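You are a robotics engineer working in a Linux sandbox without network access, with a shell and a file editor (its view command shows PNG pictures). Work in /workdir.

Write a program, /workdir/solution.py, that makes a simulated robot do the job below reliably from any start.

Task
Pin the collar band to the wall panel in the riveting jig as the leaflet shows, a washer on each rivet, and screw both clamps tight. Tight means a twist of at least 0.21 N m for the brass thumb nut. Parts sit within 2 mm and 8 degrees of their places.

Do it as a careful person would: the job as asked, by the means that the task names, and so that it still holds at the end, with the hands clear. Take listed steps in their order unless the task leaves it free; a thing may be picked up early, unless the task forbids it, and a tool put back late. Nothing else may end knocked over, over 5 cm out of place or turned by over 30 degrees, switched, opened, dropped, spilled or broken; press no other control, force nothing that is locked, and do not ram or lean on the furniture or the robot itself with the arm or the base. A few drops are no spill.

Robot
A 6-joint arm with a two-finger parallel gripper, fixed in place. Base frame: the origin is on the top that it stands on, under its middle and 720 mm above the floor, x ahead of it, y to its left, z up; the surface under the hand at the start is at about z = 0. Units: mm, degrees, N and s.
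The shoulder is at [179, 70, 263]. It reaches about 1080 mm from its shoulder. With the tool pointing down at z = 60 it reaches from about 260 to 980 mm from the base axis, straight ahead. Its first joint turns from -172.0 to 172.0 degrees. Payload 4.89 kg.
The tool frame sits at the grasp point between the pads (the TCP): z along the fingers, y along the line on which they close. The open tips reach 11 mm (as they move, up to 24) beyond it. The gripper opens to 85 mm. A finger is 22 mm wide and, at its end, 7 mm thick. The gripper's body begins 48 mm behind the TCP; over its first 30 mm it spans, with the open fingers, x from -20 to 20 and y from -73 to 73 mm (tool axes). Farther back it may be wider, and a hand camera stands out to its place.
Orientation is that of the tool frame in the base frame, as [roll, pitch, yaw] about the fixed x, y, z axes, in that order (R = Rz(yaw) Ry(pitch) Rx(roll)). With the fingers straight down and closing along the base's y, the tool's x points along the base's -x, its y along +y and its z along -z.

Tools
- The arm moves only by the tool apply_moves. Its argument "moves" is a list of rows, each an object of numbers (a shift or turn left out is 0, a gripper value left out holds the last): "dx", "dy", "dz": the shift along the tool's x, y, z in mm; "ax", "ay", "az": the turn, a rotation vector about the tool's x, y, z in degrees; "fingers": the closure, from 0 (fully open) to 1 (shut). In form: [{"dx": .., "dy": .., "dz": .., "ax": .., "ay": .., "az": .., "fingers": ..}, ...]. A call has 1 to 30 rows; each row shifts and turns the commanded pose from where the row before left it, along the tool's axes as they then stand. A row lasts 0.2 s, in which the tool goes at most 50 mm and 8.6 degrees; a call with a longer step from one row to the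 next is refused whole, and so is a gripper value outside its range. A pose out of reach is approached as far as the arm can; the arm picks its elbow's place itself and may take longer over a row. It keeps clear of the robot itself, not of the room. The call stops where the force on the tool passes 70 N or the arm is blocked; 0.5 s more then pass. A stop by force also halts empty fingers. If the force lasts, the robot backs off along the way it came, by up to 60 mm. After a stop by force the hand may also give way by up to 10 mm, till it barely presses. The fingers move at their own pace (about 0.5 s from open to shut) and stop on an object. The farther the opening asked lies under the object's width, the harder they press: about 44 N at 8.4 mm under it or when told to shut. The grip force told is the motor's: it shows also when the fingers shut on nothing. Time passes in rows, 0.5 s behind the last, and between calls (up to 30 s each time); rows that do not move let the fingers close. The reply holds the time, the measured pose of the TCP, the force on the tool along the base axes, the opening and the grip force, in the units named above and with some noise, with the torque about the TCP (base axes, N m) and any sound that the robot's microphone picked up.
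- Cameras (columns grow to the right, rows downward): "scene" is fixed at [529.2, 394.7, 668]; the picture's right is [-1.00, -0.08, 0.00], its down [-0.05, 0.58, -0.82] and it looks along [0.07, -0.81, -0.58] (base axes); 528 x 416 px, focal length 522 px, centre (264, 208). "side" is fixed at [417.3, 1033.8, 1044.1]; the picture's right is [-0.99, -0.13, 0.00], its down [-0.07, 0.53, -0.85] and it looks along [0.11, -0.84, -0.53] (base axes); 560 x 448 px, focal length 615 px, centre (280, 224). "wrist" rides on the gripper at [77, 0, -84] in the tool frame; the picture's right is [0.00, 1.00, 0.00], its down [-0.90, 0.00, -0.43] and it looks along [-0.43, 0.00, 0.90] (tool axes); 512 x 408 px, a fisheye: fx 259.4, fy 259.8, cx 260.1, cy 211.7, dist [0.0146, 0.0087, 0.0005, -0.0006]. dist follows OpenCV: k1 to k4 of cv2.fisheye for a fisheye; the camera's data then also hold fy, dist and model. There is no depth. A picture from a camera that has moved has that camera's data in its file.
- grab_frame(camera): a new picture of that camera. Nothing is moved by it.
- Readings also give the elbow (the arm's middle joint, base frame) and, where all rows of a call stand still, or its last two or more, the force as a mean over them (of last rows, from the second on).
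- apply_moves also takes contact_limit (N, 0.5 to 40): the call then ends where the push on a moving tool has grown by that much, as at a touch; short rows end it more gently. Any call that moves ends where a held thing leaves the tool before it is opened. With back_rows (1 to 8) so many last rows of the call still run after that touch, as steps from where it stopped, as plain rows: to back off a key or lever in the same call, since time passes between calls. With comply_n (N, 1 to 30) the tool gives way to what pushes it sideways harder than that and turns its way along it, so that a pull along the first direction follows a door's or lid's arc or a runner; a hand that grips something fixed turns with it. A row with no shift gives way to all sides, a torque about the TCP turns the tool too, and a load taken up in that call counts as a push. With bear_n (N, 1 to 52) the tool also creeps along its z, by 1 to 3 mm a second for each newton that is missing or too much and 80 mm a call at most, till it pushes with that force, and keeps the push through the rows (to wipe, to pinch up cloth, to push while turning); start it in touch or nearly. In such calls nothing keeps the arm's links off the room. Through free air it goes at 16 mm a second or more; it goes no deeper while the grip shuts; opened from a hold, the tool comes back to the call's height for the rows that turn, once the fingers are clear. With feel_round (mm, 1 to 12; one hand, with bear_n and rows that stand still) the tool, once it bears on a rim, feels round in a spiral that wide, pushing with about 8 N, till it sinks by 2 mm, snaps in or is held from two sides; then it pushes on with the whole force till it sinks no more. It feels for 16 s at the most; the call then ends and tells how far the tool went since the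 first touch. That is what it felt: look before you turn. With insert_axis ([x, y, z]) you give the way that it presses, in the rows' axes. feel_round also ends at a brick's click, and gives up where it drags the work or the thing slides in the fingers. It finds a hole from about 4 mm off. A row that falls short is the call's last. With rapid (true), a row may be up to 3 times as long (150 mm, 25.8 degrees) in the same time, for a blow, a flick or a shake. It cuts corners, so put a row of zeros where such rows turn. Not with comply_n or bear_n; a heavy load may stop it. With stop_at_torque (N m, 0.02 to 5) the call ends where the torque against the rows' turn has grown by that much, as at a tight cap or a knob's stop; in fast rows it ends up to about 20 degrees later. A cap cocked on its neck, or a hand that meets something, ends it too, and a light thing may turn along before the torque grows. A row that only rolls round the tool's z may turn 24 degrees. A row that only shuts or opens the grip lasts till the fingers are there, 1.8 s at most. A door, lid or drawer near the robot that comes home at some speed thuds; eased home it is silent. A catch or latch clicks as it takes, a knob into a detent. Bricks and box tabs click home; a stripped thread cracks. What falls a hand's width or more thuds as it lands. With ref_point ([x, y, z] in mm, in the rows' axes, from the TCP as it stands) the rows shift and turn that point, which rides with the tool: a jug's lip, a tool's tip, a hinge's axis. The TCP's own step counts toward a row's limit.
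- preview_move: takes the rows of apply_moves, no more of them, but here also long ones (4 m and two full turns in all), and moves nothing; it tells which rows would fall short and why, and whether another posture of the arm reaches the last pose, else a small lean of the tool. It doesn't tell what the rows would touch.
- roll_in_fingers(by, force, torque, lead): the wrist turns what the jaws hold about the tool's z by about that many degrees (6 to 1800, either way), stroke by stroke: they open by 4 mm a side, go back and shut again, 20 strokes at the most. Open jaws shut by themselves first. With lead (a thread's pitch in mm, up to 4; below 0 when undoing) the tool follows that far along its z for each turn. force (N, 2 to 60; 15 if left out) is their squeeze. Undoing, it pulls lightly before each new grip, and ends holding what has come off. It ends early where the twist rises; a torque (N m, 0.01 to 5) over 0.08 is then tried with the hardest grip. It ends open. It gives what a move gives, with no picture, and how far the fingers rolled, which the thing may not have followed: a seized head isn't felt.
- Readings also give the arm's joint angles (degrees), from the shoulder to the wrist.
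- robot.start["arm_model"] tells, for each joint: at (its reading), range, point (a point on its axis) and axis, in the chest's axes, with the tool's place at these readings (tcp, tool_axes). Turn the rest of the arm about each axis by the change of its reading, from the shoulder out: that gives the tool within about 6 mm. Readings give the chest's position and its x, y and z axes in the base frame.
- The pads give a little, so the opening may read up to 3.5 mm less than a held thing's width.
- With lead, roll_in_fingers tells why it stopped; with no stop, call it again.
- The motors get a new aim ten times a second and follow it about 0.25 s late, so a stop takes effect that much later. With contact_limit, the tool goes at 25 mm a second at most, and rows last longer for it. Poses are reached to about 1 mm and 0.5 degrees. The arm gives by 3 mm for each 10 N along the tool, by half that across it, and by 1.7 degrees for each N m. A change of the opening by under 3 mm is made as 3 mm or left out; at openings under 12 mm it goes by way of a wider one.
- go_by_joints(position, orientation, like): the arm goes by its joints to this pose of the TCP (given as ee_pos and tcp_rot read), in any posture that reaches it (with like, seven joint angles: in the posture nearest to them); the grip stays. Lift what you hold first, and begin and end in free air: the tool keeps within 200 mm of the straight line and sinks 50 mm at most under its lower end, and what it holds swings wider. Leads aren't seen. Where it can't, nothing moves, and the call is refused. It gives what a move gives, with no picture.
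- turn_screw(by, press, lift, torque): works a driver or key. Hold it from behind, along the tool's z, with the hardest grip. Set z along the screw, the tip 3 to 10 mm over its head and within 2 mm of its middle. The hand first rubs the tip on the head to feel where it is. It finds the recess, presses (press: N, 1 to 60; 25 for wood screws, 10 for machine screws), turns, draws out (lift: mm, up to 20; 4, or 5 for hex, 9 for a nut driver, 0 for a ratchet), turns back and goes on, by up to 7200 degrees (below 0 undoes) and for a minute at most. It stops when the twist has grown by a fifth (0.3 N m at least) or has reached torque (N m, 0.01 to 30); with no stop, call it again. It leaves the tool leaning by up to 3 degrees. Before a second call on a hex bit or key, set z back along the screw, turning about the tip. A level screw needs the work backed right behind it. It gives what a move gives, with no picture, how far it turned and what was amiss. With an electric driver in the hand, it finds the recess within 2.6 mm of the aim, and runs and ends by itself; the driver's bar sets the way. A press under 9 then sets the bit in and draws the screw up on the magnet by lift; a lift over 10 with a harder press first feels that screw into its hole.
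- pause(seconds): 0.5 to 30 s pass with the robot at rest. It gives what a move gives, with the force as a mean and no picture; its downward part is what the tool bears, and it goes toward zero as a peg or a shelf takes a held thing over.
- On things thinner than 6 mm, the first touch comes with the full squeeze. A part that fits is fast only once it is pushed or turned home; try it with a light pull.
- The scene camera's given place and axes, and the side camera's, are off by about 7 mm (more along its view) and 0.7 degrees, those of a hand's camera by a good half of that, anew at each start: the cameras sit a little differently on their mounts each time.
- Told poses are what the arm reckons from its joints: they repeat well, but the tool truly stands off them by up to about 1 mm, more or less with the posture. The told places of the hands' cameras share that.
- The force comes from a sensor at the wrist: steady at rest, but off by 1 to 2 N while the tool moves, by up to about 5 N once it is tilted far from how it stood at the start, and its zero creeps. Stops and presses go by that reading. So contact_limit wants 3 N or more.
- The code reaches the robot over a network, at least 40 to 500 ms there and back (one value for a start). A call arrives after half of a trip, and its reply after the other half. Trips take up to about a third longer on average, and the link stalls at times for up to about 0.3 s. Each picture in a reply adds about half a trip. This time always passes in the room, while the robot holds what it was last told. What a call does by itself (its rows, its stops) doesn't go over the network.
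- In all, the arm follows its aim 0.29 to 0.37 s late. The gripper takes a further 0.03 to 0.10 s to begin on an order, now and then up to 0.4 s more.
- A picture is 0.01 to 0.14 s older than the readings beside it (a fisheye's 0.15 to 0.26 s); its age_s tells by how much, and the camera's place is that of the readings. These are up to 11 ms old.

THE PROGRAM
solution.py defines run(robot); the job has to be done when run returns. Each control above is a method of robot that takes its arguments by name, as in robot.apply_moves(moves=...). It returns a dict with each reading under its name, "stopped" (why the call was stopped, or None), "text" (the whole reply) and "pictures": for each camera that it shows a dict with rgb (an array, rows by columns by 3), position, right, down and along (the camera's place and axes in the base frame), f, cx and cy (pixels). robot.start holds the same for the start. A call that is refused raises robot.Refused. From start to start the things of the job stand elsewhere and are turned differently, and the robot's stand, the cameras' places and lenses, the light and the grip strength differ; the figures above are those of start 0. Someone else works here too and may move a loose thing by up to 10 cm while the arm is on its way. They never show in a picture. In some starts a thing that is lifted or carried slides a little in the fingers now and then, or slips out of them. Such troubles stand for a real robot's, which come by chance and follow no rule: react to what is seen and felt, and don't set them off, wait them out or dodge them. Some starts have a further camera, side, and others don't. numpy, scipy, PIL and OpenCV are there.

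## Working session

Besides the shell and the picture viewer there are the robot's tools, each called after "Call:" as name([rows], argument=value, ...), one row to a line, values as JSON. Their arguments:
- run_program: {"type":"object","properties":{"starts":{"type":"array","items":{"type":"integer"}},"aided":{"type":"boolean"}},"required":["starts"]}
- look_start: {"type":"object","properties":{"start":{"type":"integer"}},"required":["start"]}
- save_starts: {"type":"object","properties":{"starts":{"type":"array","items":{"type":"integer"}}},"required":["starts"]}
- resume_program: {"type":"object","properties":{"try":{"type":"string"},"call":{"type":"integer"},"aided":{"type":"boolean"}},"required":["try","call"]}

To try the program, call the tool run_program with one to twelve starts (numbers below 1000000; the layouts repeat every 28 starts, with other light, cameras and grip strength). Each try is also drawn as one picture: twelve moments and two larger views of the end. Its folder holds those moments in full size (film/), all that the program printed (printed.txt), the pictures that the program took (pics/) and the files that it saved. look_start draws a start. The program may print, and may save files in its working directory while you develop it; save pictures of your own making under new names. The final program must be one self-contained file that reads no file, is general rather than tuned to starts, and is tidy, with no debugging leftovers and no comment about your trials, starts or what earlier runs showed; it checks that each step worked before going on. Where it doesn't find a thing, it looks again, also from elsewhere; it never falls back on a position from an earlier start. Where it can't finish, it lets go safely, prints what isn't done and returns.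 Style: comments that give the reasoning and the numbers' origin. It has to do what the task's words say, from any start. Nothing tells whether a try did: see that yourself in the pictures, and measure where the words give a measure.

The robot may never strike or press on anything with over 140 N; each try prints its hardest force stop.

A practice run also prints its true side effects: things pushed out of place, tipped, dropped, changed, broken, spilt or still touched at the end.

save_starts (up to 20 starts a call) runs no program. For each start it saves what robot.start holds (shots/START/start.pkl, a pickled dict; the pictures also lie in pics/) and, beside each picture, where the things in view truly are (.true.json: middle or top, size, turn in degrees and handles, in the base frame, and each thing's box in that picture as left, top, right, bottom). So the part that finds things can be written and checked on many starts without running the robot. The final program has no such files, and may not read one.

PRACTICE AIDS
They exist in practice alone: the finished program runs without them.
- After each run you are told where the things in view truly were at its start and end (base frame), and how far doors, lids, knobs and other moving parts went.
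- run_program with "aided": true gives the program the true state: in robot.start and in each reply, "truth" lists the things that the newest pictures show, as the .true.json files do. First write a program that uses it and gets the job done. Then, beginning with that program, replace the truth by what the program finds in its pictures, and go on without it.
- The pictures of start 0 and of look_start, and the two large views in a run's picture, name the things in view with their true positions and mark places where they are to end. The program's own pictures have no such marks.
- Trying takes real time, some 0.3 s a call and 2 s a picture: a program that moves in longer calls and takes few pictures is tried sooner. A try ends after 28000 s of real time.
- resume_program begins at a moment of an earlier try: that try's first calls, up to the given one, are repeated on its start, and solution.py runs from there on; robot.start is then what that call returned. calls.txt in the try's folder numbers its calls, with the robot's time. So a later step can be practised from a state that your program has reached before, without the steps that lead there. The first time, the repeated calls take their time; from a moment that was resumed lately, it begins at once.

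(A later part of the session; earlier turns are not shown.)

View /workdir/v/a.png

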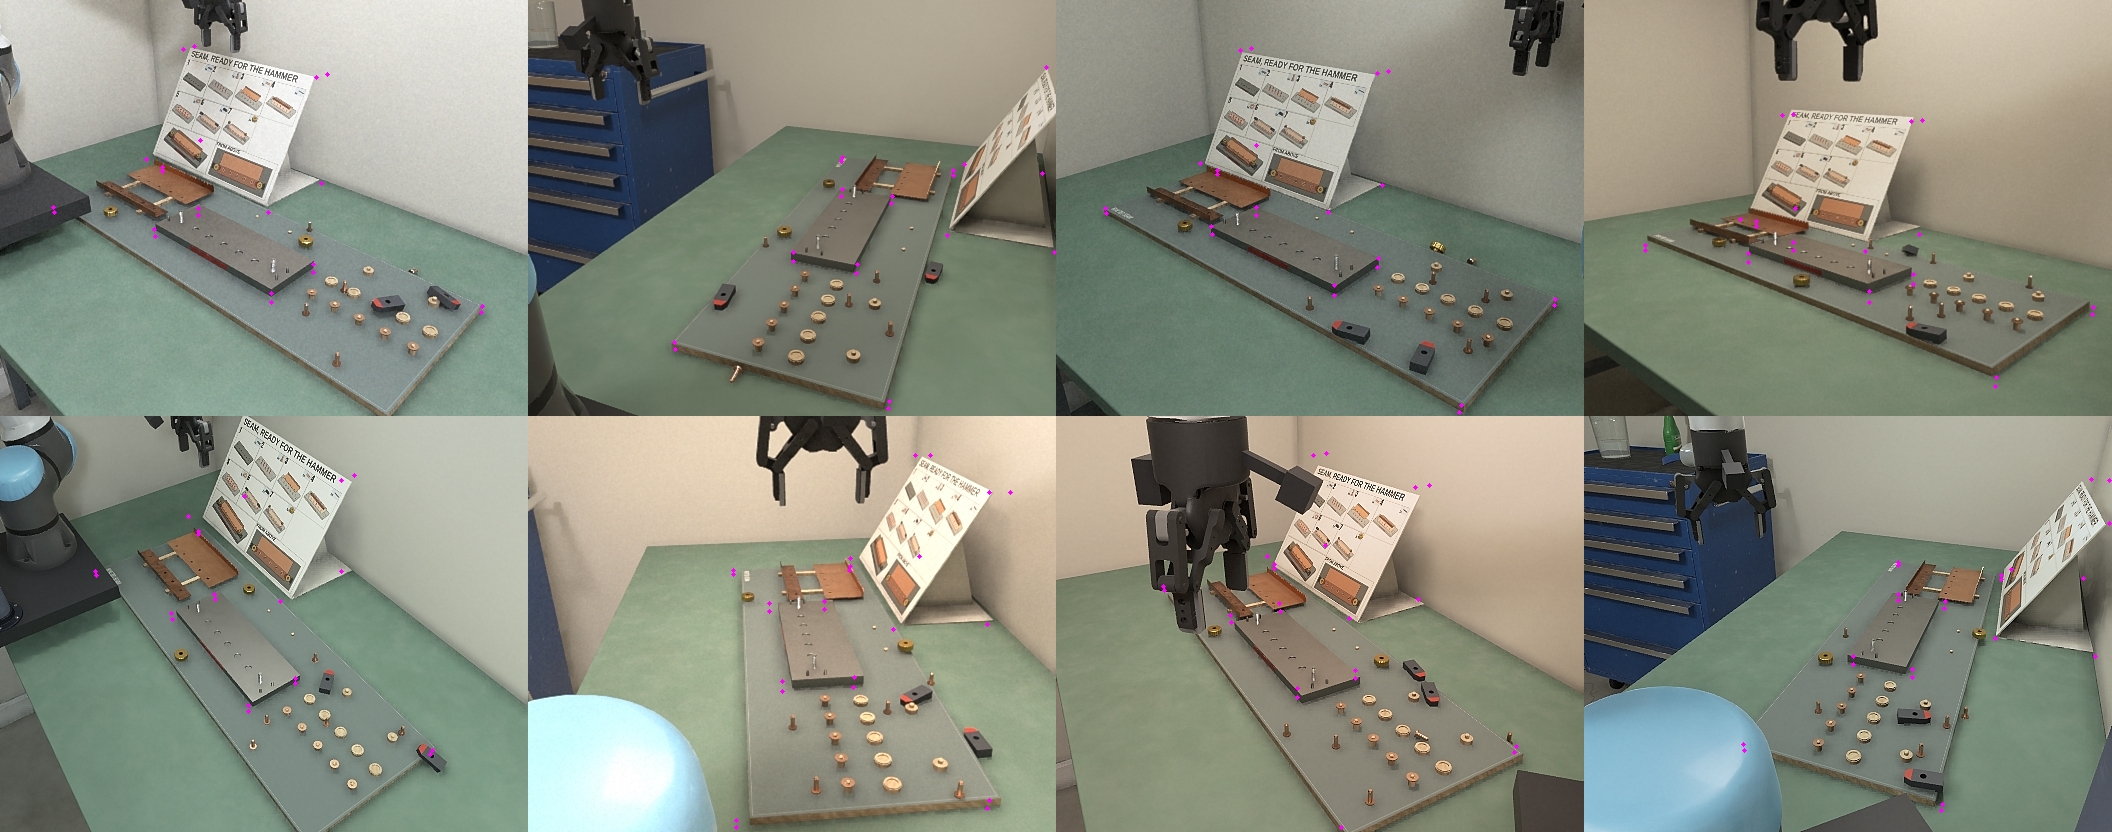

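```bash
cd /workdir && ls -la . src dev runs && cat src/10_base.py src/20_arm.py && nproc && free -g
```

```text
.:
total 60
drwxr-xr-x  9 agent agent 4096 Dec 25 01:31 .
drwxr-xr-x 22 root  root  4096 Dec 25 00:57 ..
drwxr-xr-x  2 agent agent 4096 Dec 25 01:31 dev
drwxr-xr-x  2 agent agent 4096 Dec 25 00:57 pics
drwxr-xr-x  8 agent agent 4096 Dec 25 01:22 runs
drwxr-xr-x 30 agent agent 4096 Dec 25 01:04 shots
-rw-r--r--  1 agent agent 9624 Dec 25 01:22 solution.py
drwxr-xr-x  2 agent agent 4096 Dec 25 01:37 src
drwxr-xr-x  3 agent agent 4096 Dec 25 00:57 start0
-rw-r--r--  1 agent agent 1057 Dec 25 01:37 tmp.py
-rw-r--r--  1 agent agent 3959 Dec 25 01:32 tmp2.py
drwxr-xr-x  2 agent agent 4096 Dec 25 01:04 v

dev:
total 24
drwxr-xr-x 2 agent agent 4096 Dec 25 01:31 .
drwxr-xr-x 9 agent agent 4096 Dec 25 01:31 ..
-rw-r--r-- 1 agent agent  807 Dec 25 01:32 cal008.pkl
-rw-r--r-- 1 agent agent 2333 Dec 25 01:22 collect.py
-rw-r--r-- 1 agent agent 1155 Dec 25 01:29 lib.py
-rw-r--r-- 1 agent agent 3088 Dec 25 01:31 meas.py

runs:
total 32
drwxr-xr-x 8 agent agent 4096 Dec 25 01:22 .
drwxr-xr-x 9 agent agent 4096 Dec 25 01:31 ..
drwxr-xr-x 3 agent agent 4096 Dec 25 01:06 003_start3
drwxr-xr-x 4 agent agent 4096 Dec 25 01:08 004_start9
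drwxr-xr-x 4 agent agent 4096 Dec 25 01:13 005_start37
drwxr-xr-x 4 agent agent 4096 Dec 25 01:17 006_start37
drwxr-xr-x 4 agent agent 4096 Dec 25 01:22 007_start24
drwxr-xr-x 4 agent agent 4096 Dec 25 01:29 008_start24

src:
total 40
drwxr-xr-x 2 agent agent 4096 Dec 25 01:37 .
drwxr-xr-x 9 agent agent 4096 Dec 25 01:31 ..
-rw-r--r-- 1 agent agent 1839 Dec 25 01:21 10_base.py
-rw-r--r-- 1 agent agent 5452 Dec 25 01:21 20_arm.py
-rw-r--r-- 1 agent agent 9974 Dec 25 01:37 25_shapes.py
-rw-r--r-- 1 agent agent 3181 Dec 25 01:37 30_view.py
-rw-r--r-- 1 agent agent 2314 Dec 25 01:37 40_board.py
import itertools

import cv2
import numpy as np
from scipy import ndimage
from scipy.optimize import least_squares
from scipy.spatial import cKDTree
from scipy.spatial.transform import Rotation


# ---------------------------------------------------------------------------
# Geometry. Millimetres and degrees; a pose is a 4 x 4 matrix.
# ---------------------------------------------------------------------------

X, Y, Z = np.eye(3)


def unit(v):
    return v / np.maximum(np.linalg.norm(v, axis=-1, keepdims=True), 1e-9)


def pose(position=(0, 0, 0), axes=np.eye(3)):
    result = np.eye(4)
    result[:3, :3], result[:3, 3] = axes, position
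    return result


def shift(x=0.0, y=0.0, z=0.0):
    return pose((x, y, z))


def turn(vector):
    """The pose that turns by this rotation vector."""
    return pose(axes=cv2.Rodrigues(np.radians(np.asarray(vector, float)))[0])


def turn_of(t):
    return Rotation.from_matrix(t[:3, :3]).as_rotvec(degrees=True)


def inverse(t):
    return pose(-t[:3, :3].T @ t[:3, 3], t[:3, :3].T)


def carry(t, points):
    return np.asarray(points, float) @ t[:3, :3].T + t[:3, 3]


def angle(a, b):
    return np.degrees(np.arccos(np.clip(np.dot(unit(a), unit(b)), -1, 1)))


def heading(v):
    return np.degrees(np.arctan2(v[1], v[0]))


def wrap(degrees):
    return (degrees + 180) % 360 - 180


def bend(a, b):
    """The shortest turn that takes direction a to direction b."""
    axis = np.cross(a, b)
    return turn(unit(axis if np.linalg.norm(axis) > 1e-9 else np.cross(a, X + 2 * Y)) * angle(a, b))


def hand_down(yaw, pitch=0.0):
    """Fingers down, the camera's side towards yaw; a pitch raises the camera's side."""
    return turn(Z * yaw) @ turn(X * 180) @ turn(Y * pitch)


class Trouble(Exception):
    """A step did not go as planned; the text says what was seen or felt."""


# ---------------------------------------------------------------------------
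# The arm
# ---------------------------------------------------------------------------

def tip_reach(gap):
    """How far the fingertips stand beyond the TCP: 11 mm open, up to 24.5 mm near shut.

    The fingers swing on links 57.5 mm long that stand upright at a gap of 11.4 mm."""
    return np.sqrt(57.5 ** 2 - (gap / 2 - 5.7) ** 2) - 33.0


class Arm:
    """Kinematics and motion. Every move starts from the measured pose, so errors don't add up."""

    ROW_MM, ROW_DEG = 45.0, 8.0   # a row may take 50 mm and 8.6 degrees

    def __init__(self, robot):
        self.robot, self.state = robot, robot.start
        model = robot.start["arm_model"]
        points = np.array(model["point"])
        self.hub = points[0] + robot.start["chest position"]
        self.upper = np.linalg.norm(np.cross(points[3] - points[1], model["axis"][1]))
        self.fore = np.linalg.norm(np.cross(points[4] - points[3], model["axis"][1]))
        self.side = (points[5] - points[0]) @ model["axis"][1]
        self.knuckle = abs((points[6] - points[5]) @ model["axis"][5])
        self.length = abs((model["tcp"] - points[5]) @ model["axis"][6])
        self.limits = np.delete(np.array(model["range"]), 2, axis=0)   # the third entry is no joint

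    @property
    def pose(self):
        axes = Rotation.from_euler("xyz", self.state["tcp_rot"], degrees=True).as_matrix()
        return pose(self.state["ee_pos"], axes)

    @property
    def gap(self):
        return self.state["finger_gap"]

    @property
    def force(self):
        return np.array(self.state["contact_force"])

    def solve(self, t, spare=6.0):
        """Joint angles and joint places for a tool pose, in the posture of the start.

        None if the arm would be within spare mm of full stretch or a joint near its stop."""
        wrist = t[:3, 3] - self.length * t[:3, 2] - self.hub
        radius = np.hypot(wrist[0], wrist[1])
        if radius < self.side + 30:
            return None
        swing = np.arctan2(wrist[1], wrist[0]) - np.arcsin(self.side / radius)
        out, left = np.array([np.cos(swing), np.sin(swing), 0]), np.array([-np.sin(swing), np.cos(swing), 0])
        link = unit(np.cross(t[:3, 2], left))
        r, h = (wrist - self.knuckle * link) @ out, (wrist - self.knuckle * link)[2]
        span = np.hypot(r, h)
        if not abs(self.upper - self.fore) < span < self.upper + self.fore - spare:
            return None
        elbow = np.arccos((span ** 2 - self.upper ** 2 - self.fore ** 2) / (2 * self.upper * self.fore))
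        lift = np.arctan2(r, h) - np.arctan2(self.fore * np.sin(elbow), self.upper + self.fore * np.cos(elbow))
        nod = lift + elbow + np.arctan2(link[2], link @ out)
        roll = np.arctan2(t[:3, 2] @ np.cross(t[:3, 0], link), -link @ t[:3, 0])
        q = np.degrees([swing, lift, elbow, nod, np.arccos(t[:3, 2] @ left), roll])
        if np.any(q < self.limits[:, 0] + spare / 3) or np.any(q > self.limits[:, 1] - spare / 3):
            return None
        places = [self.upper * (np.sin(lift) * out + np.cos(lift) * Z), r * out + h * Z,
                  wrist - self.knuckle * link, wrist]
        return q, np.array(places) + self.hub

    def path(self, start, goal, spare=2.0):
        """Row-sized poses along a straight line, rolling the way that the last joint allows."""
        leans = [turn_of(bend(-Z, t[:3, 2])) for t in (start, goal)]
        yaws = [heading((turn(-lean) @ t)[:3, 0]) for lean, t in zip(leans, (start, goal))]
        short = wrap(yaws[1] - yaws[0])
        for spin in (short, short - np.copysign(360, short)):
            turning = abs(spin) + np.linalg.norm(leans[1] - leans[0])
            count = int(max(np.linalg.norm(goal[:3, 3] - start[:3, 3]) / self.ROW_MM, turning / self.ROW_DEG)) + 1
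            poses = [shift(*(start[:3, 3] + k * (goal[:3, 3] - start[:3, 3])))
                     @ turn(leans[0] + k * (leans[1] - leans[0])) @ hand_down(yaws[0] + k * spin)
                     for k in np.arange(1, count + 1) / count]
            solved = [self.solve(t, spare) for t in poses]
            if all(solved):
                first = self.solve(start, 0)
                rolls = [s[0][5] for s in ([first] if first else []) + solved]
                if np.abs(np.diff(rolls)).max(initial=0) < 90:
                    return poses
        return None

    def send(self, rows, **options):
        for first in range(0, len(rows), 30):
            self.state = self.robot.apply_moves(moves=rows[first:first + 30], **options)
            if self.state["stopped"]:
                break
        return self.state["stopped"]

    def follow(self, poses, rest=0, **options):
        rows, last = [], self.pose
        for t in poses:
            step = inverse(last) @ t
            rows.append(dict(zip(("dx", "dy", "dz", "ax", "ay", "az"), map(float, (*step[:3, 3], *turn_of(step))))))
            last = t
        return self.send(rows + [{}] * rest, **options)

    def go(self, *goals, rest=0, **options):
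        poses = []
        for goal in goals:
            leg = self.path(poses[-1] if poses else self.pose, goal)
            if leg is None:
                raise Trouble("the arm can't reach the way there")
            poses += leg
        return self.follow(poses, rest, **options)

    def open_to(self, gap):
        self.send([{"fingers": float(np.clip(1 - gap / 85, 0, 1))}])
2
               total        used        free      shared  buff/cache   available
Mem:               3           0           3           0           0           3
Swap:              0           0           0
```

```bash
cd /workdir && cat src/25_shapes.py src/30_view.py src/40_board.py
```

```text
# ---------------------------------------------------------------------------
# Shapes: convex solids that serve for finding, for hiding and for keeping clear
# ---------------------------------------------------------------------------

class Solid:
    """A convex body between two rings of corners, anticlockwise as seen from above."""

    def __init__(self, low, high):
        self.low, self.high = np.array(low, float), np.array(high, float)
        self.round = len(low) > 8
        sides = unit(np.cross(np.roll(self.low, -1, 0) - self.low, self.high - self.low))
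        self.normals = np.vstack([sides, -Z, Z])
        self.offsets = np.einsum("ij,ij->i", self.normals, np.vstack([self.low, self.low[:1], self.high[:1]]))
        self.corners = np.vstack([self.low, self.high])
        self.middle = self.corners.mean(0)
        self.radius = np.linalg.norm(self.corners - self.middle, axis=1).max()

    def distance(self, points):
        """Below zero inside; outside, never more than the true distance."""
        return (points @ self.normals.T - self.offsets).max(-1)

    def hides(self, points, eye):
        """Whether the body stands between each point and the eye."""
        outside = points @ self.normals.T - self.offsets + 0.05
        rate = unit(eye - points) @ self.normals.T
        cross = -outside / np.where(np.abs(rate) < 1e-9, 1e-9, rate)
        enter = np.where(rate <= -1e-9, cross, 0.2).max(1)
        return np.maximum(enter, 0.2) < np.where(rate > -1e-9, cross, np.inf).min(1)

    def edges(self, step):
        """Rows of (point, direction, the normals of both faces, is it a crease)."""
        count = len(self.low)
        for i in range(count):
            j = (i + 1) % count
            for a, b, other, crease in ((self.low[i], self.low[j], -2, True), (self.high[i], self.high[j], -1, True),
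                                        (self.low[i], self.high[i], (i - 1) % count, not self.round)):
                for k in fractions(np.linalg.norm(b - a), step):
                    yield a + k * (b - a), unit(b - a), self.normals[i], self.normals[other], crease

    def skin(self, step):
        """Rows of (point, normal, area)."""
        count = len(self.low)
        for i in range(count):
            j = (i + 1) % count
            for (a, b, c, d), face in (((self.low[i], self.low[j], self.high[i], self.high[j]), i),
                                       ((self.low[i], self.low[j], *[self.low.mean(0)] * 2), -2),
                                       ((self.high[i], self.high[j], *[self.high.mean(0)] * 2), -1)):
                along, across = fractions(np.linalg.norm(b - a), step), fractions(np.linalg.norm(c + d - a - b) / 2, step)
                for s, t in itertools.product(along, across):
                    near, far = a + s * (b - a), c + s * (d - c)
                    area = np.linalg.norm(np.cross(b - a + t * (d - c - b + a), far - near))
                    yield near + t * (far - near), self.normals[face], area / len(along) / len(across)


def fractions(length, step):
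    count = max(1, round(length / step))
    return (np.arange(count) + 0.5) / count


def ring(x, y, z, radius, count=20):
    """A polygon whose sides' middles lie on the circle."""
    a = np.arange(count) * 2 * np.pi / count
    return np.column_stack([np.cos(a), np.sin(a), 0 * a]) * radius / np.cos(np.pi / count) + (x, y, z)


def post(x, y, z0, z1, radius, top_radius=None):
    return Solid(ring(x, y, z0, radius), ring(x, y, z1, top_radius or radius))


def prism(outline, z0, z1):
    return Solid([(*p, z0) for p in outline], [(*p, z1) for p in outline])


def block(x0, x1, y0, y1, z0, z1):
    return prism([(x0, y0), (x1, y0), (x1, y1), (x0, y1)], z0, z1)


def mark(corners, step=3.0):
    """Edge rows of a closed line drawn on an upper face: a hole's rim, a painted patch."""
    corners = np.array(corners, float)
    return [(a + k * (b - a), unit(b - a), Z, Z, True)
            for a, b in zip(corners, np.roll(corners, -1, 0)) for k in fractions(np.linalg.norm(b - a), step)]


class Shape:
    """Solids and marks, sampled into the edges and the skin that a camera can see."""

    def __init__(self, name, solids, marks=(), step=3.0, paint=None):
        self.name, self.solids = name, solids
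        self.corners = np.vstack([s.corners for s in solids])
        self.middle = (self.corners.min(0) + self.corners.max(0)) / 2
        self.radius = np.linalg.norm(self.corners - self.middle, axis=1).max()
        rows = [row for s in solids for row in s.edges(step)] + list(marks)
        self.edge, self.direction, self.face_a, self.face_b, self.crease = map(np.array, zip(*rows))
        if paint:
            skin, normal, area = map(np.array, zip(*[row for s in solids for row in s.skin(step)]))
            bare = self.distance(skin + 0.1 * normal) > 0
            self.skin, self.normal, self.area = skin[bare], normal[bare], area[bare]
            self.paint = np.array([paint(p, n) for p, n in zip(self.skin, self.normal)])

    def distance(self, points):
        return np.min([s.distance(points) for s in self.solids], axis=0)


class Thing:
    """A shape somewhere in the base frame."""

    def __init__(self, shape, where):
        self.shape, self.pose = shape, where

    @property
    def middle(self):
        return carry(self.pose, self.shape.middle)

    @property
    def tilt(self):
        return angle(self.pose[:3, 2], Z)

    def hides(self, points, eye):
        points, eye = carry(inverse(self.pose), points), carry(inverse(self.pose), eye)
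        rays = unit(points - eye)
        hidden = np.zeros(len(points), bool)
        for s in self.shape.solids:
            near = np.linalg.norm(np.cross(rays, s.middle - eye), axis=1) < s.radius
            if near.any():
                hidden[near] |= s.hides(points[near], eye)
        return hidden

    def clearance(self, points, within=30.0):
        """The least distance of any of the points, or within if that is less."""
        points, least = carry(inverse(self.pose), points), within
        for s in self.shape.solids:
            near = np.all((points > s.corners.min(0) - least) & (points < s.corners.max(0) + least), axis=1)
            if near.any():
                least = max(min(least, s.distance(points[near]).min()), 0.0)
        return least


# The kit's dimensions, measured from close pictures to about 0.2 mm. The board's frame lies on
# the bench under the jig's middle pocket: x along the pockets towards the washer pegs, y towards
# the leaflet. Where the board is, and where any loose part is, is found anew in each run.
BOARD_TOP, JIG_TOP, POCKET_FLOOR, SHEET = 12.0, 30.0, 28.5, 1.5
POCKETS = np.arange(-2, 3) * 40.0
PEGS = 297.3 + np.arange(-2, 3) * 46.0
STUDS, STUD_TOP = (-123.5, 123.5), 56.0
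RIVET_LENGTH, WASHER_THICK, CLAMP_HIGH, NUT_HIGH = 21.0, 1.6, 14.0, 15.0
COPPER, BRASS, RED, BLACK = range(4)


def holes(z, radius):
    return [row for x in POCKETS for row in mark(ring(x, 0, z, radius, 12))]


BENCH = Shape("bench", [block(-900, 900, -700, 700, -30, 0)], step=500)
BOARD = Shape("board", [block(-420, 420, -116, 184, 0, BOARD_TOP)], step=10)
JIG = Shape("jig", [block(-155, 155, -40, 75, BOARD_TOP, JIG_TOP)], step=5)
POSTS = Shape("studs and guide pins", [post(x, 0, JIG_TOP, STUD_TOP, 4) for x in STUDS]
              + [post(x, y, JIG_TOP, 38.5, 2.5) for x in (-144, 144) for y in (-14.5, 14.5)], step=5)
NESTS = Shape("wooden nests", [post(x, 59.5, BOARD_TOP, 20, 10.4) for x in PEGS]
              + [post(x, 129.4, BOARD_TOP, 20, 9) for x in (235.3, 360.3)], step=8)
PINS = Shape("wooden pegs and rails", [s for x in PEGS for s in (post(x, 4.5, BOARD_TOP, 24, 5), post(x, 4.5, 24, 28, 2.6))]
             + [post(x, 129.4, 20, 26, 3.2) for x in (235.3, 360.3)]
             + [post(x, 141, BOARD_TOP, 19, 3.2) for x in (-44, 46)]
             + [block(x - 5, x + 5, -25, 160, BOARD_TOP, 20) for x in (-357.5, -238)], step=8)
LEAFLET = Shape("leaflet", [Solid([(-515, 204, 0), (-70, 204, 0), (-70, 400, 0), (-515, 400, 0)],
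                                  [(-515, 360, 270), (-70, 360, 270), (-70, 400, 270), (-515, 400, 270)])], step=100)

# A loose part's frame lies in the middle of its underside, under its (middle) hole.
RIVET = Shape("rivet", [post(0, 0, 0, 1.5, 6), post(0, 0, 1.5, 19, 3), post(0, 0, 19, RIVET_LENGTH, 3, 1.8)],
              step=2, paint=lambda p, n: COPPER)
WASHER = Shape("washer", [post(0, 0, 0, WASHER_THICK, 8)], mark(ring(0, 0, WASHER_THICK, 3.6, 12)),
               step=2, paint=lambda p, n: BLACK if np.hypot(*p[:2]) < 3.6 else COPPER)
NUT = Shape("nut", [post(0, 0, 0, 3, 9), post(0, 0, 3, NUT_HIGH, 13.7)], mark(ring(0, 0, NUT_HIGH, 4.2, 12)),
            paint=lambda p, n: BLACK if np.hypot(*p[:2]) < 4.2 else BRASS)
CLAMP_OUTLINE = [(-27, -11), (15, -11), (24.6, -5.6), (24.6, 5.6), (15, 11), (-27, 11)]
CLAMP = Shape("clamp", [prism(CLAMP_OUTLINE, 3, CLAMP_HIGH), block(-27, -17, -11, 11, 0, 3)],
              mark(ring(0, 0, CLAMP_HIGH, 4.25, 12)) + mark([(15.3, -9, CLAMP_HIGH), (15.3, 9, CLAMP_HIGH)], 4),
              paint=lambda p, n: RED if p[0] > 15.3 and n[2] > 0.5 else BLACK)
PANEL = Shape("panel", [block(-110, 110, -14, 69, 0, SHEET), block(-110, 110, 67.5, 69, SHEET, 16.5)],
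              holes(SHEET, 3.25), step=6, paint=lambda p, n: COPPER)
BAND = Shape("band", [block(-110, 110, -21, 13, 0, SHEET), block(-110, 110, -21, -19.5, SHEET, 14)],
             holes(SHEET, 3.25), step=6, paint=lambda p, n: COPPER)


def hand_shape(gap):
    """The gripper in the tool frame: pads, finger backs, links, body and the camera."""
    tip, half = tip_reach(gap), gap / 2
    sides = [(11, half, half + 8, tip - 38, tip), (14, half + 3, half + 15, tip - 45, tip - 10),
             (20, 0, half + 31, -80, tip - 40), (20, 0, 73, -80, -48)]
    return Shape("hand", [block(-x, x, *sorted((side * y0, side * y1)), z0, z1)
                          for x, y0, y1, z0, z1 in sides for side in (-1, 1)], step=4)


# ---------------------------------------------------------------------------
# Pictures
# ---------------------------------------------------------------------------

class View:
    """A picture with its camera: x to the right, y down, z along the view."""

    def __init__(self, picture, hand=None, gap=85.0):
        self.rgb = picture["rgb"].astype(np.float32)
        u, _, vt = np.linalg.svd(np.column_stack([picture[k] for k in ("right", "down", "along")]))
        self.told = pose(picture["position"], u @ vt)
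        self.camera, self.hand, self.gap = self.told, hand, gap
        self.focal = np.array([picture["f"], picture.get("fy", picture["f"])])
        self.centre = np.array([picture["cx"], picture["cy"]])
        self.dist = np.array(picture["dist"]) if picture.get("model") == "fisheye" else None
        self.open = np.zeros(self.rgb.shape[:2], np.float32)   # 1 where the room is in view
        self.open[2:-2, 2:-2] = 1
        if self.dist is not None:   # the fisheye's corners are black from 61 degrees on
            self.open[np.hypot(*(np.indices(self.open.shape)[::-1] - self.centre[:, None, None])) > 1.06 * self.focal[0]] = 0
        if hand is not None:
            self.open *= 1 - self.cover([Thing(hand_shape(gap), hand)], 14)

    def cover(self, things, margin=0):
        """A mask of the picture that is 1 on these things and margin pixels round them."""
        mask = np.zeros(self.open.shape, np.uint8)
        for thing in things:
            for solid in thing.shape.solids:
                outline = self.project(carry(thing.pose, solid.corners))
                cv2.fillConvexPoly(mask, cv2.convexHull(np.round(outline * 8).astype(np.int32)), 1, shift=3)
        return cv2.dilate(mask, cv2.getStructuringElement(cv2.MORPH_ELLIPSE, (2 * margin + 1,) * 2))

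    def project(self, points, camera=None):
        p = carry(inverse(self.camera if camera is None else camera), points)
        if self.dist is None:
            return p[..., :2] / np.maximum(p[..., 2:], 1e-3) * self.focal + self.centre
        r = np.hypot(p[..., 0], p[..., 1]) + 1e-9
        theta = np.arctan2(r, p[..., 2])
        spread = theta * np.polyval([*self.dist[::-1], 1], np.minimum(theta, 1.6) ** 2)
        return p[..., :2] * (spread / r)[..., None] * self.focal + self.centre

    def ray(self, pixel):
        p = (np.asarray(pixel, float) - self.centre) / self.focal
        if self.dist is None:
            return unit(np.append(p, 1)) @ self.camera[:3, :3].T
        theta = spread = np.linalg.norm(p)
        for _ in range(6):
            theta = spread / np.polyval([*self.dist[::-1], 1], theta ** 2)
        return np.append(unit(p) * np.sin(theta), np.cos(theta)) @ self.camera[:3, :3].T


def sample(image, pixels):
    """Bilinear values of an image at an array of pixel positions."""
    flat = pixels.reshape(-1, 2).astype(np.float32)
    padded = np.resize(flat, (-(-len(flat) // 1024), 1024, 2))   # remap takes 32767 a side at most
    values = cv2.remap(image, padded, None, cv2.INTER_LINEAR, borderMode=cv2.BORDER_REPLICATE)
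    return values.reshape(-1, *image.shape[2:])[:len(flat)].reshape(pixels.shape[:-1] + image.shape[2:])


# ---------------------------------------------------------------------------
# Finding the board
# ---------------------------------------------------------------------------

def flat_grid(xs, ys, z):
    return np.stack(np.broadcast_arrays(xs[None, :], ys[:, None], z), -1)


def board_map(points):
    """What greenness and redness say for a board at the origin: weights for both at each point."""
    x, y = points[..., 0], points[..., 1]
    outside = np.maximum(np.abs(x) - 420, np.abs(y - 34) - 150)
    by_leaflet = (y > 200) & (x < -40)
    green = np.where(outside > 0, 1.0 * (outside < 50) * ~by_leaflet, np.where(outside > -50, -1.0, -0.3))
    jig = np.maximum(np.abs(x) - 155, np.abs(y - 17.5) - 57.5)
    sheets = (np.abs(x + 298) < 110) & ((np.abs(y - 107) < 42) | (np.abs(y - 1) < 17))
    return np.stack([green, 1.5 * (jig < 0) + 1.5 * sheets - 1.5 * (jig > 0) * (jig < 30) * ~sheets], -1)


def search_board(views, middle, reach, yaws, cell):
    """The board pose that fits the pictures best: a grey slab on green, the jig and the copper on it."""
    steps = np.arange(-reach - 520, reach + 520, cell)
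    ground = flat_grid(middle[0] + steps, middle[1] + steps, 18.0)
    seen = np.zeros(ground.shape[:2] + (2,), np.float32)
    for view in views:
        pixels = view.project(ground)
        valid = (sample(view.open, pixels) > 0.5).astype(np.float32)
        r, g, b = np.moveaxis(np.log(sample(cv2.blur(view.rgb, (3, 3)), pixels) + 8), -1, 0)
        # The bench is about 0.2 greener than grey and the board 0.05, whatever the light's warmth.
        seen[..., 0] += valid * np.clip((g - (r + b) / 2 - 0.11) / 0.05, -1, 1)
        around = cv2.blur(valid * (r - g), (int(200 / cell),) * 2) / (cv2.blur(valid, (int(200 / cell),) * 2) + 1e-3)
        seen[..., 1] += valid * np.clip((r - g - around) / 0.1, -1, 1)
    half = int(520 / cell)
    patch = flat_grid(*[np.arange(-half, half + 1) * cell] * 2, 0.0)
    best = -np.inf, None
    for yaw in yaws:
        score = cv2.matchTemplate(seen, board_map(carry(turn(-Z * yaw), patch)).astype(np.float32), cv2.TM_CCORR)
        row, column = np.unravel_index(score.argmax(), score.shape)
        if score.max() > best[0]:
            best = score.max(), shift(*ground[row + half, column + half, :2]) @ turn(Z * yaw)
    return best[1]
```

```bash
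cd /workdir && cat dev/lib.py dev/meas.py dev/collect.py
```

```text
import glob,pickle,sys
for f in sorted(glob.glob('/workdir/src/*.py')): exec(compile(open(f).read(),f,'exec'))
def load(run):
    d=pickle.load(open(glob.glob(f'/workdir/runs/{run}*/data.pkl')[0],'rb'))
    vs={}
    for s in d['shots']:
        v=View(s['pic'],pose(s['pos'],Rotation.from_euler('xyz',s['rot'],degrees=True).as_matrix()),s['gap']);v.q=s['q'];vs[s['name']]=v
    return d,vs
def crop(v,P,r=40,k=6,label=None,marks=None):
    c=np.round(v.project(P)).astype(int)
    im=cv2.copyMakeBorder(v.rgb[:,:,::-1].astype(np.uint8),r+300,r+300,r+300,r+300,cv2.BORDER_CONSTANT)
    c=np.clip(c,-290,700)
    im=cv2.resize(im[c[1]+300:c[1]+2*r+300,c[0]+300:c[0]+2*r+300],(2*r*k,2*r*k),interpolation=cv2.INTER_CUBIC)
    for px,col in marks or []:
        for q in (px-c+r+0.5)*k-0.5:
            if np.abs(q).max()<1e4: cv2.circle(im,tuple(np.round(q*8).astype(int)),8,col,-1,cv2.LINE_AA,3)
    if label: cv2.putText(im,label,(3,14),0,0.5,(255,255,0),1)
    return im
def sheet(ims,n,name='/workdir/v/a.png'):
    ims=list(ims)+[np.zeros_like(ims[0])]*(-len(ims)%n)
    cv2.imwrite(name,np.vstack([np.hstack(ims[i:i+n]) for i in range(0,len(ims),n)]))
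exec(open('/workdir/dev/lib.py').read())
def boxes(gap):
    tip=tip_reach(gap);g=gap/2
    b=[((-11,g,tip-38),(11,g+8,tip)),((-14,g+3,tip-45),(14,g+15,tip-10)),((-20,0,-80),(20,g+31,tip-40))]
    return b+[((a[0],-c[1],a[2]),(c[0],-a[1],c[2])) for a,c in b]
def mask(v):
    m=np.zeros(v.rgb.shape[:2],np.uint8)
    for a,b in boxes(v.gap):
        P=np.array(list(itertools.product(*[np.linspace(a[i],b[i],5) for i in range(3)])))
        cv2.fillConvexPoly(m,cv2.convexHull(np.round(v.project(carry(v.hand,P))).astype(np.int32)),1)
    yy,xx=np.indices(m.shape); m[np.hypot(xx-v.centre[0],yy-v.centre[1])>272]=1
    m[:2]=m[-2:]=1;m[:,:2]=m[:,-2:]=1
    return cv2.distanceTransform(1-m,cv2.DIST_L2,3)
def edges(v,P,T,reach,img):
    px=v.project(P);t=unit(v.project(P+0.1*T)-px);n=t[:,::-1]*[1,-1]
    off=np.arange(-reach-1,reach+1.01,.5)
    g=px[:,None,None]+off[None,:,None,None]*n[:,None,None]+np.array([-1,0,1.])[None,None,:,None]*t[:,None,None]
    pr=sample(img,g).mean(2)
    s=np.linalg.norm(pr[:,2:]-pr[:,:-2],axis=-1)/ (np.linalg.norm(pr.mean(1),axis=-1,keepdims=True)+1e-3);off=off[1:-1]
    s=ndimage.gaussian_filter1d(s,1,axis=1,mode='nearest')
    peak=(s[:,1:-1]>=s[:,:-2])&(s[:,1:-1]>=s[:,2:])
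    sc=peak*s[:,1:-1]*np.exp(-.5*(off[1:-1]/reach*1.5)**2)
    k=sc.argmax(1)+1;i=np.arange(len(k))
    a,b,c=s[i,k-1],s[i,k],s[i,k+1]
    o=off[k]+.25*(a-c)/np.minimum(a-2*b+c,-1e-9)
    ok=(sc.max(1)>0.02)&(sample(v.free,px)>reach+3)
    return px+o[:,None]*n,n,ok,b
def poly(c,step=4,trim=2):
    P=[];T=[]
    for a,b in zip(c[:-1],c[1:]):
        a=np.array(a,float);b=np.array(b,float);L=np.linalg.norm(b-a)
        k=np.linspace(trim/L,1-trim/L,step)
        P.append(a+k[:,None]*(b-a));T.append(np.tile((b-a)/L,(step,1)))
    return np.vstack(P),np.vstack(T)
def circ(c,r,n=24):
    a=np.arange(n)/n*2*np.pi
    return np.array(c)+r*np.c_[np.cos(a),np.sin(a),0*a],np.c_[-np.sin(a),np.cos(a),0*a]
def six(p): return shift(*p[:3])@turn(p[3:6])
np.set_printoptions(suppress=True,linewidth=160)
def ortho(vs,B,u0,u1,v0,v1,z,res,grid=10,maxang=60,med=False):
    uu,vv=np.meshgrid(np.arange(u0,u1,res),np.arange(v1,v0,-res))
    P=carry(B,np.stack([uu,vv,0*uu+z],-1));acc=0;ws=0
    for v in vs:
        px=v.project(P);dv=v.camera[:3,3]-P;dist=np.linalg.norm(dv,axis=-1)
        inside=(px[...,0]>0)&(px[...,0]<511)&(px[...,1]>0)&(px[...,1]<407)
        w=inside*np.clip(sample(v.free,px)/10,0,1)*(dv[...,2]/dist>np.cos(np.radians(maxang)))*(dv[...,2]/dist)**2/dist**4*1e8
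        acc=acc+w[...,None]*sample(v.rgb,px);ws=ws+w
    im=(acc/(ws[...,None]+1e-9))[...,::-1].clip(0,255).astype(np.uint8).copy()
    for u in np.arange(np.ceil(u0/grid)*grid,u1,grid):
        for w in np.arange(np.ceil(v0/grid)*grid,v1,grid):
            im[int(round((v1-w)/res))%im.shape[0],int(round((u-u0)/res))%im.shape[1]]=(255,255,0)
        if u%(2*grid)==0: cv2.putText(im,'%d'%u,(int((u-u0)/res)-10,12),0,.4,(0,255,255),1)
    for w in np.arange(np.ceil(v0/grid)*grid,v1,grid):
        if w%(2*grid)==0: cv2.putText(im,'%d'%w,(0,int((v1-w)/res)+4),0,.4,(0,255,255),1)
    return im

import pickle
def run(robot):
    arm=Arm(robot)
    tr=robot.start['truth']
    p=[t for t in tr if 'panel' in t['name']][0]
    B=shift(*p['centre'][:2])@turn(Z*p['yaw'])@shift(288,-103)
    out=[]
    def shot(name,T):
        if arm.solve(T) is None or arm.path(arm.pose,T) is None:
            print('skip',name);return
        s=arm.go(T,rest=2)
        if s: print(name,s)
        g=robot.grab_frame(camera='wrist');r=arm.state
        out.append(dict(name=name,pic=g['pictures']['wrist'],pos=r['ee_pos'],rot=r['tcp_rot'],gap=r['finger_gap'],q=r['joint angles']))
        q=arm.solve(T)[0]-np.delete(r['joint angles'],2)
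        if np.abs(q).max()>3: print(name,np.round(q,1))
    def aim(name,uvz,yaw,pitch,dist):
        # put the point 12 degrees above the optical axis at this distance
        T=B@shift(*uvz)@hand_down(yaw,pitch)
        d=unit(np.array([-0.43,0,0.9])+0.1*np.array([0.9,0,0.43]))
        T=T@shift(*(-d*dist-np.array([77,0,-84])))
        low=min(carry(T,[[x,y,tip_reach(arm.gap)] for x in(-11,11) for y in (-50,50)])[:,2].min(),carry(T,[77,0,-84])[2]-30)
        if low<58: T=shift(z=58-low)@T
        shot(name,T)
    arm.go(shift(z=340-arm.pose[2,3])@arm.pose)
    arm.go(B@shift(50,0,340)@hand_down(-90))
    for yaw in (-90,0,90,180):
        aim(f'jig{yaw}',(0,0,26),yaw,0,220)
    for yaw in (180,90,0,-90):
        aim(f'jigp{yaw}',(0,0,26),yaw,-25,180)
    for u in (-127,127):
        for yaw,pit in ((-90,0),(-90,-35),(0,0),(0,-35),(180,0),(180,-35),(90,0),(-90,25)):
            aim(f'stud{u}_{yaw}_{pit}',(u,0,30),yaw,pit,115)
    for yaw,pit in ((-90,25),(-90,0),(-90,-35),(0,0),(90,0),(180,0)):
        aim(f'washer{yaw}_{pit}',(308,20,24),yaw,pit,125)
    for yaw,pit in ((-90,0),(0,0),(90,0),(180,0)):
        aim(f'peg{yaw}_{pit}',(300,100,20),yaw,pit,200)
    for yaw,pit in ((90,0),(0,0),(0,-25),(-45,-25),(-90,0),(-90,-25),(-90,20)):
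        aim(f'sheets{yaw}_{pit}',(-230,50,22),yaw,pit,190)
    for t in tr:
        c=carry(inverse(B),t['centre'])
        if t['name'] in('flat-head rivet','strap clamp','brass thumb nut') and -110<c[1]<150 and c[0]>-60:
            for yaw,pit in ((-90,0),(0,-35),(90,-35)):
                aim(f"{t['name'].split()[-1]}{c[0]:.0f}_{yaw}_{pit}",c,yaw,pit,115)
    pickle.dump(dict(B=B,truth=tr,shots=out,start=robot.start),open('data.pkl','wb'))
```

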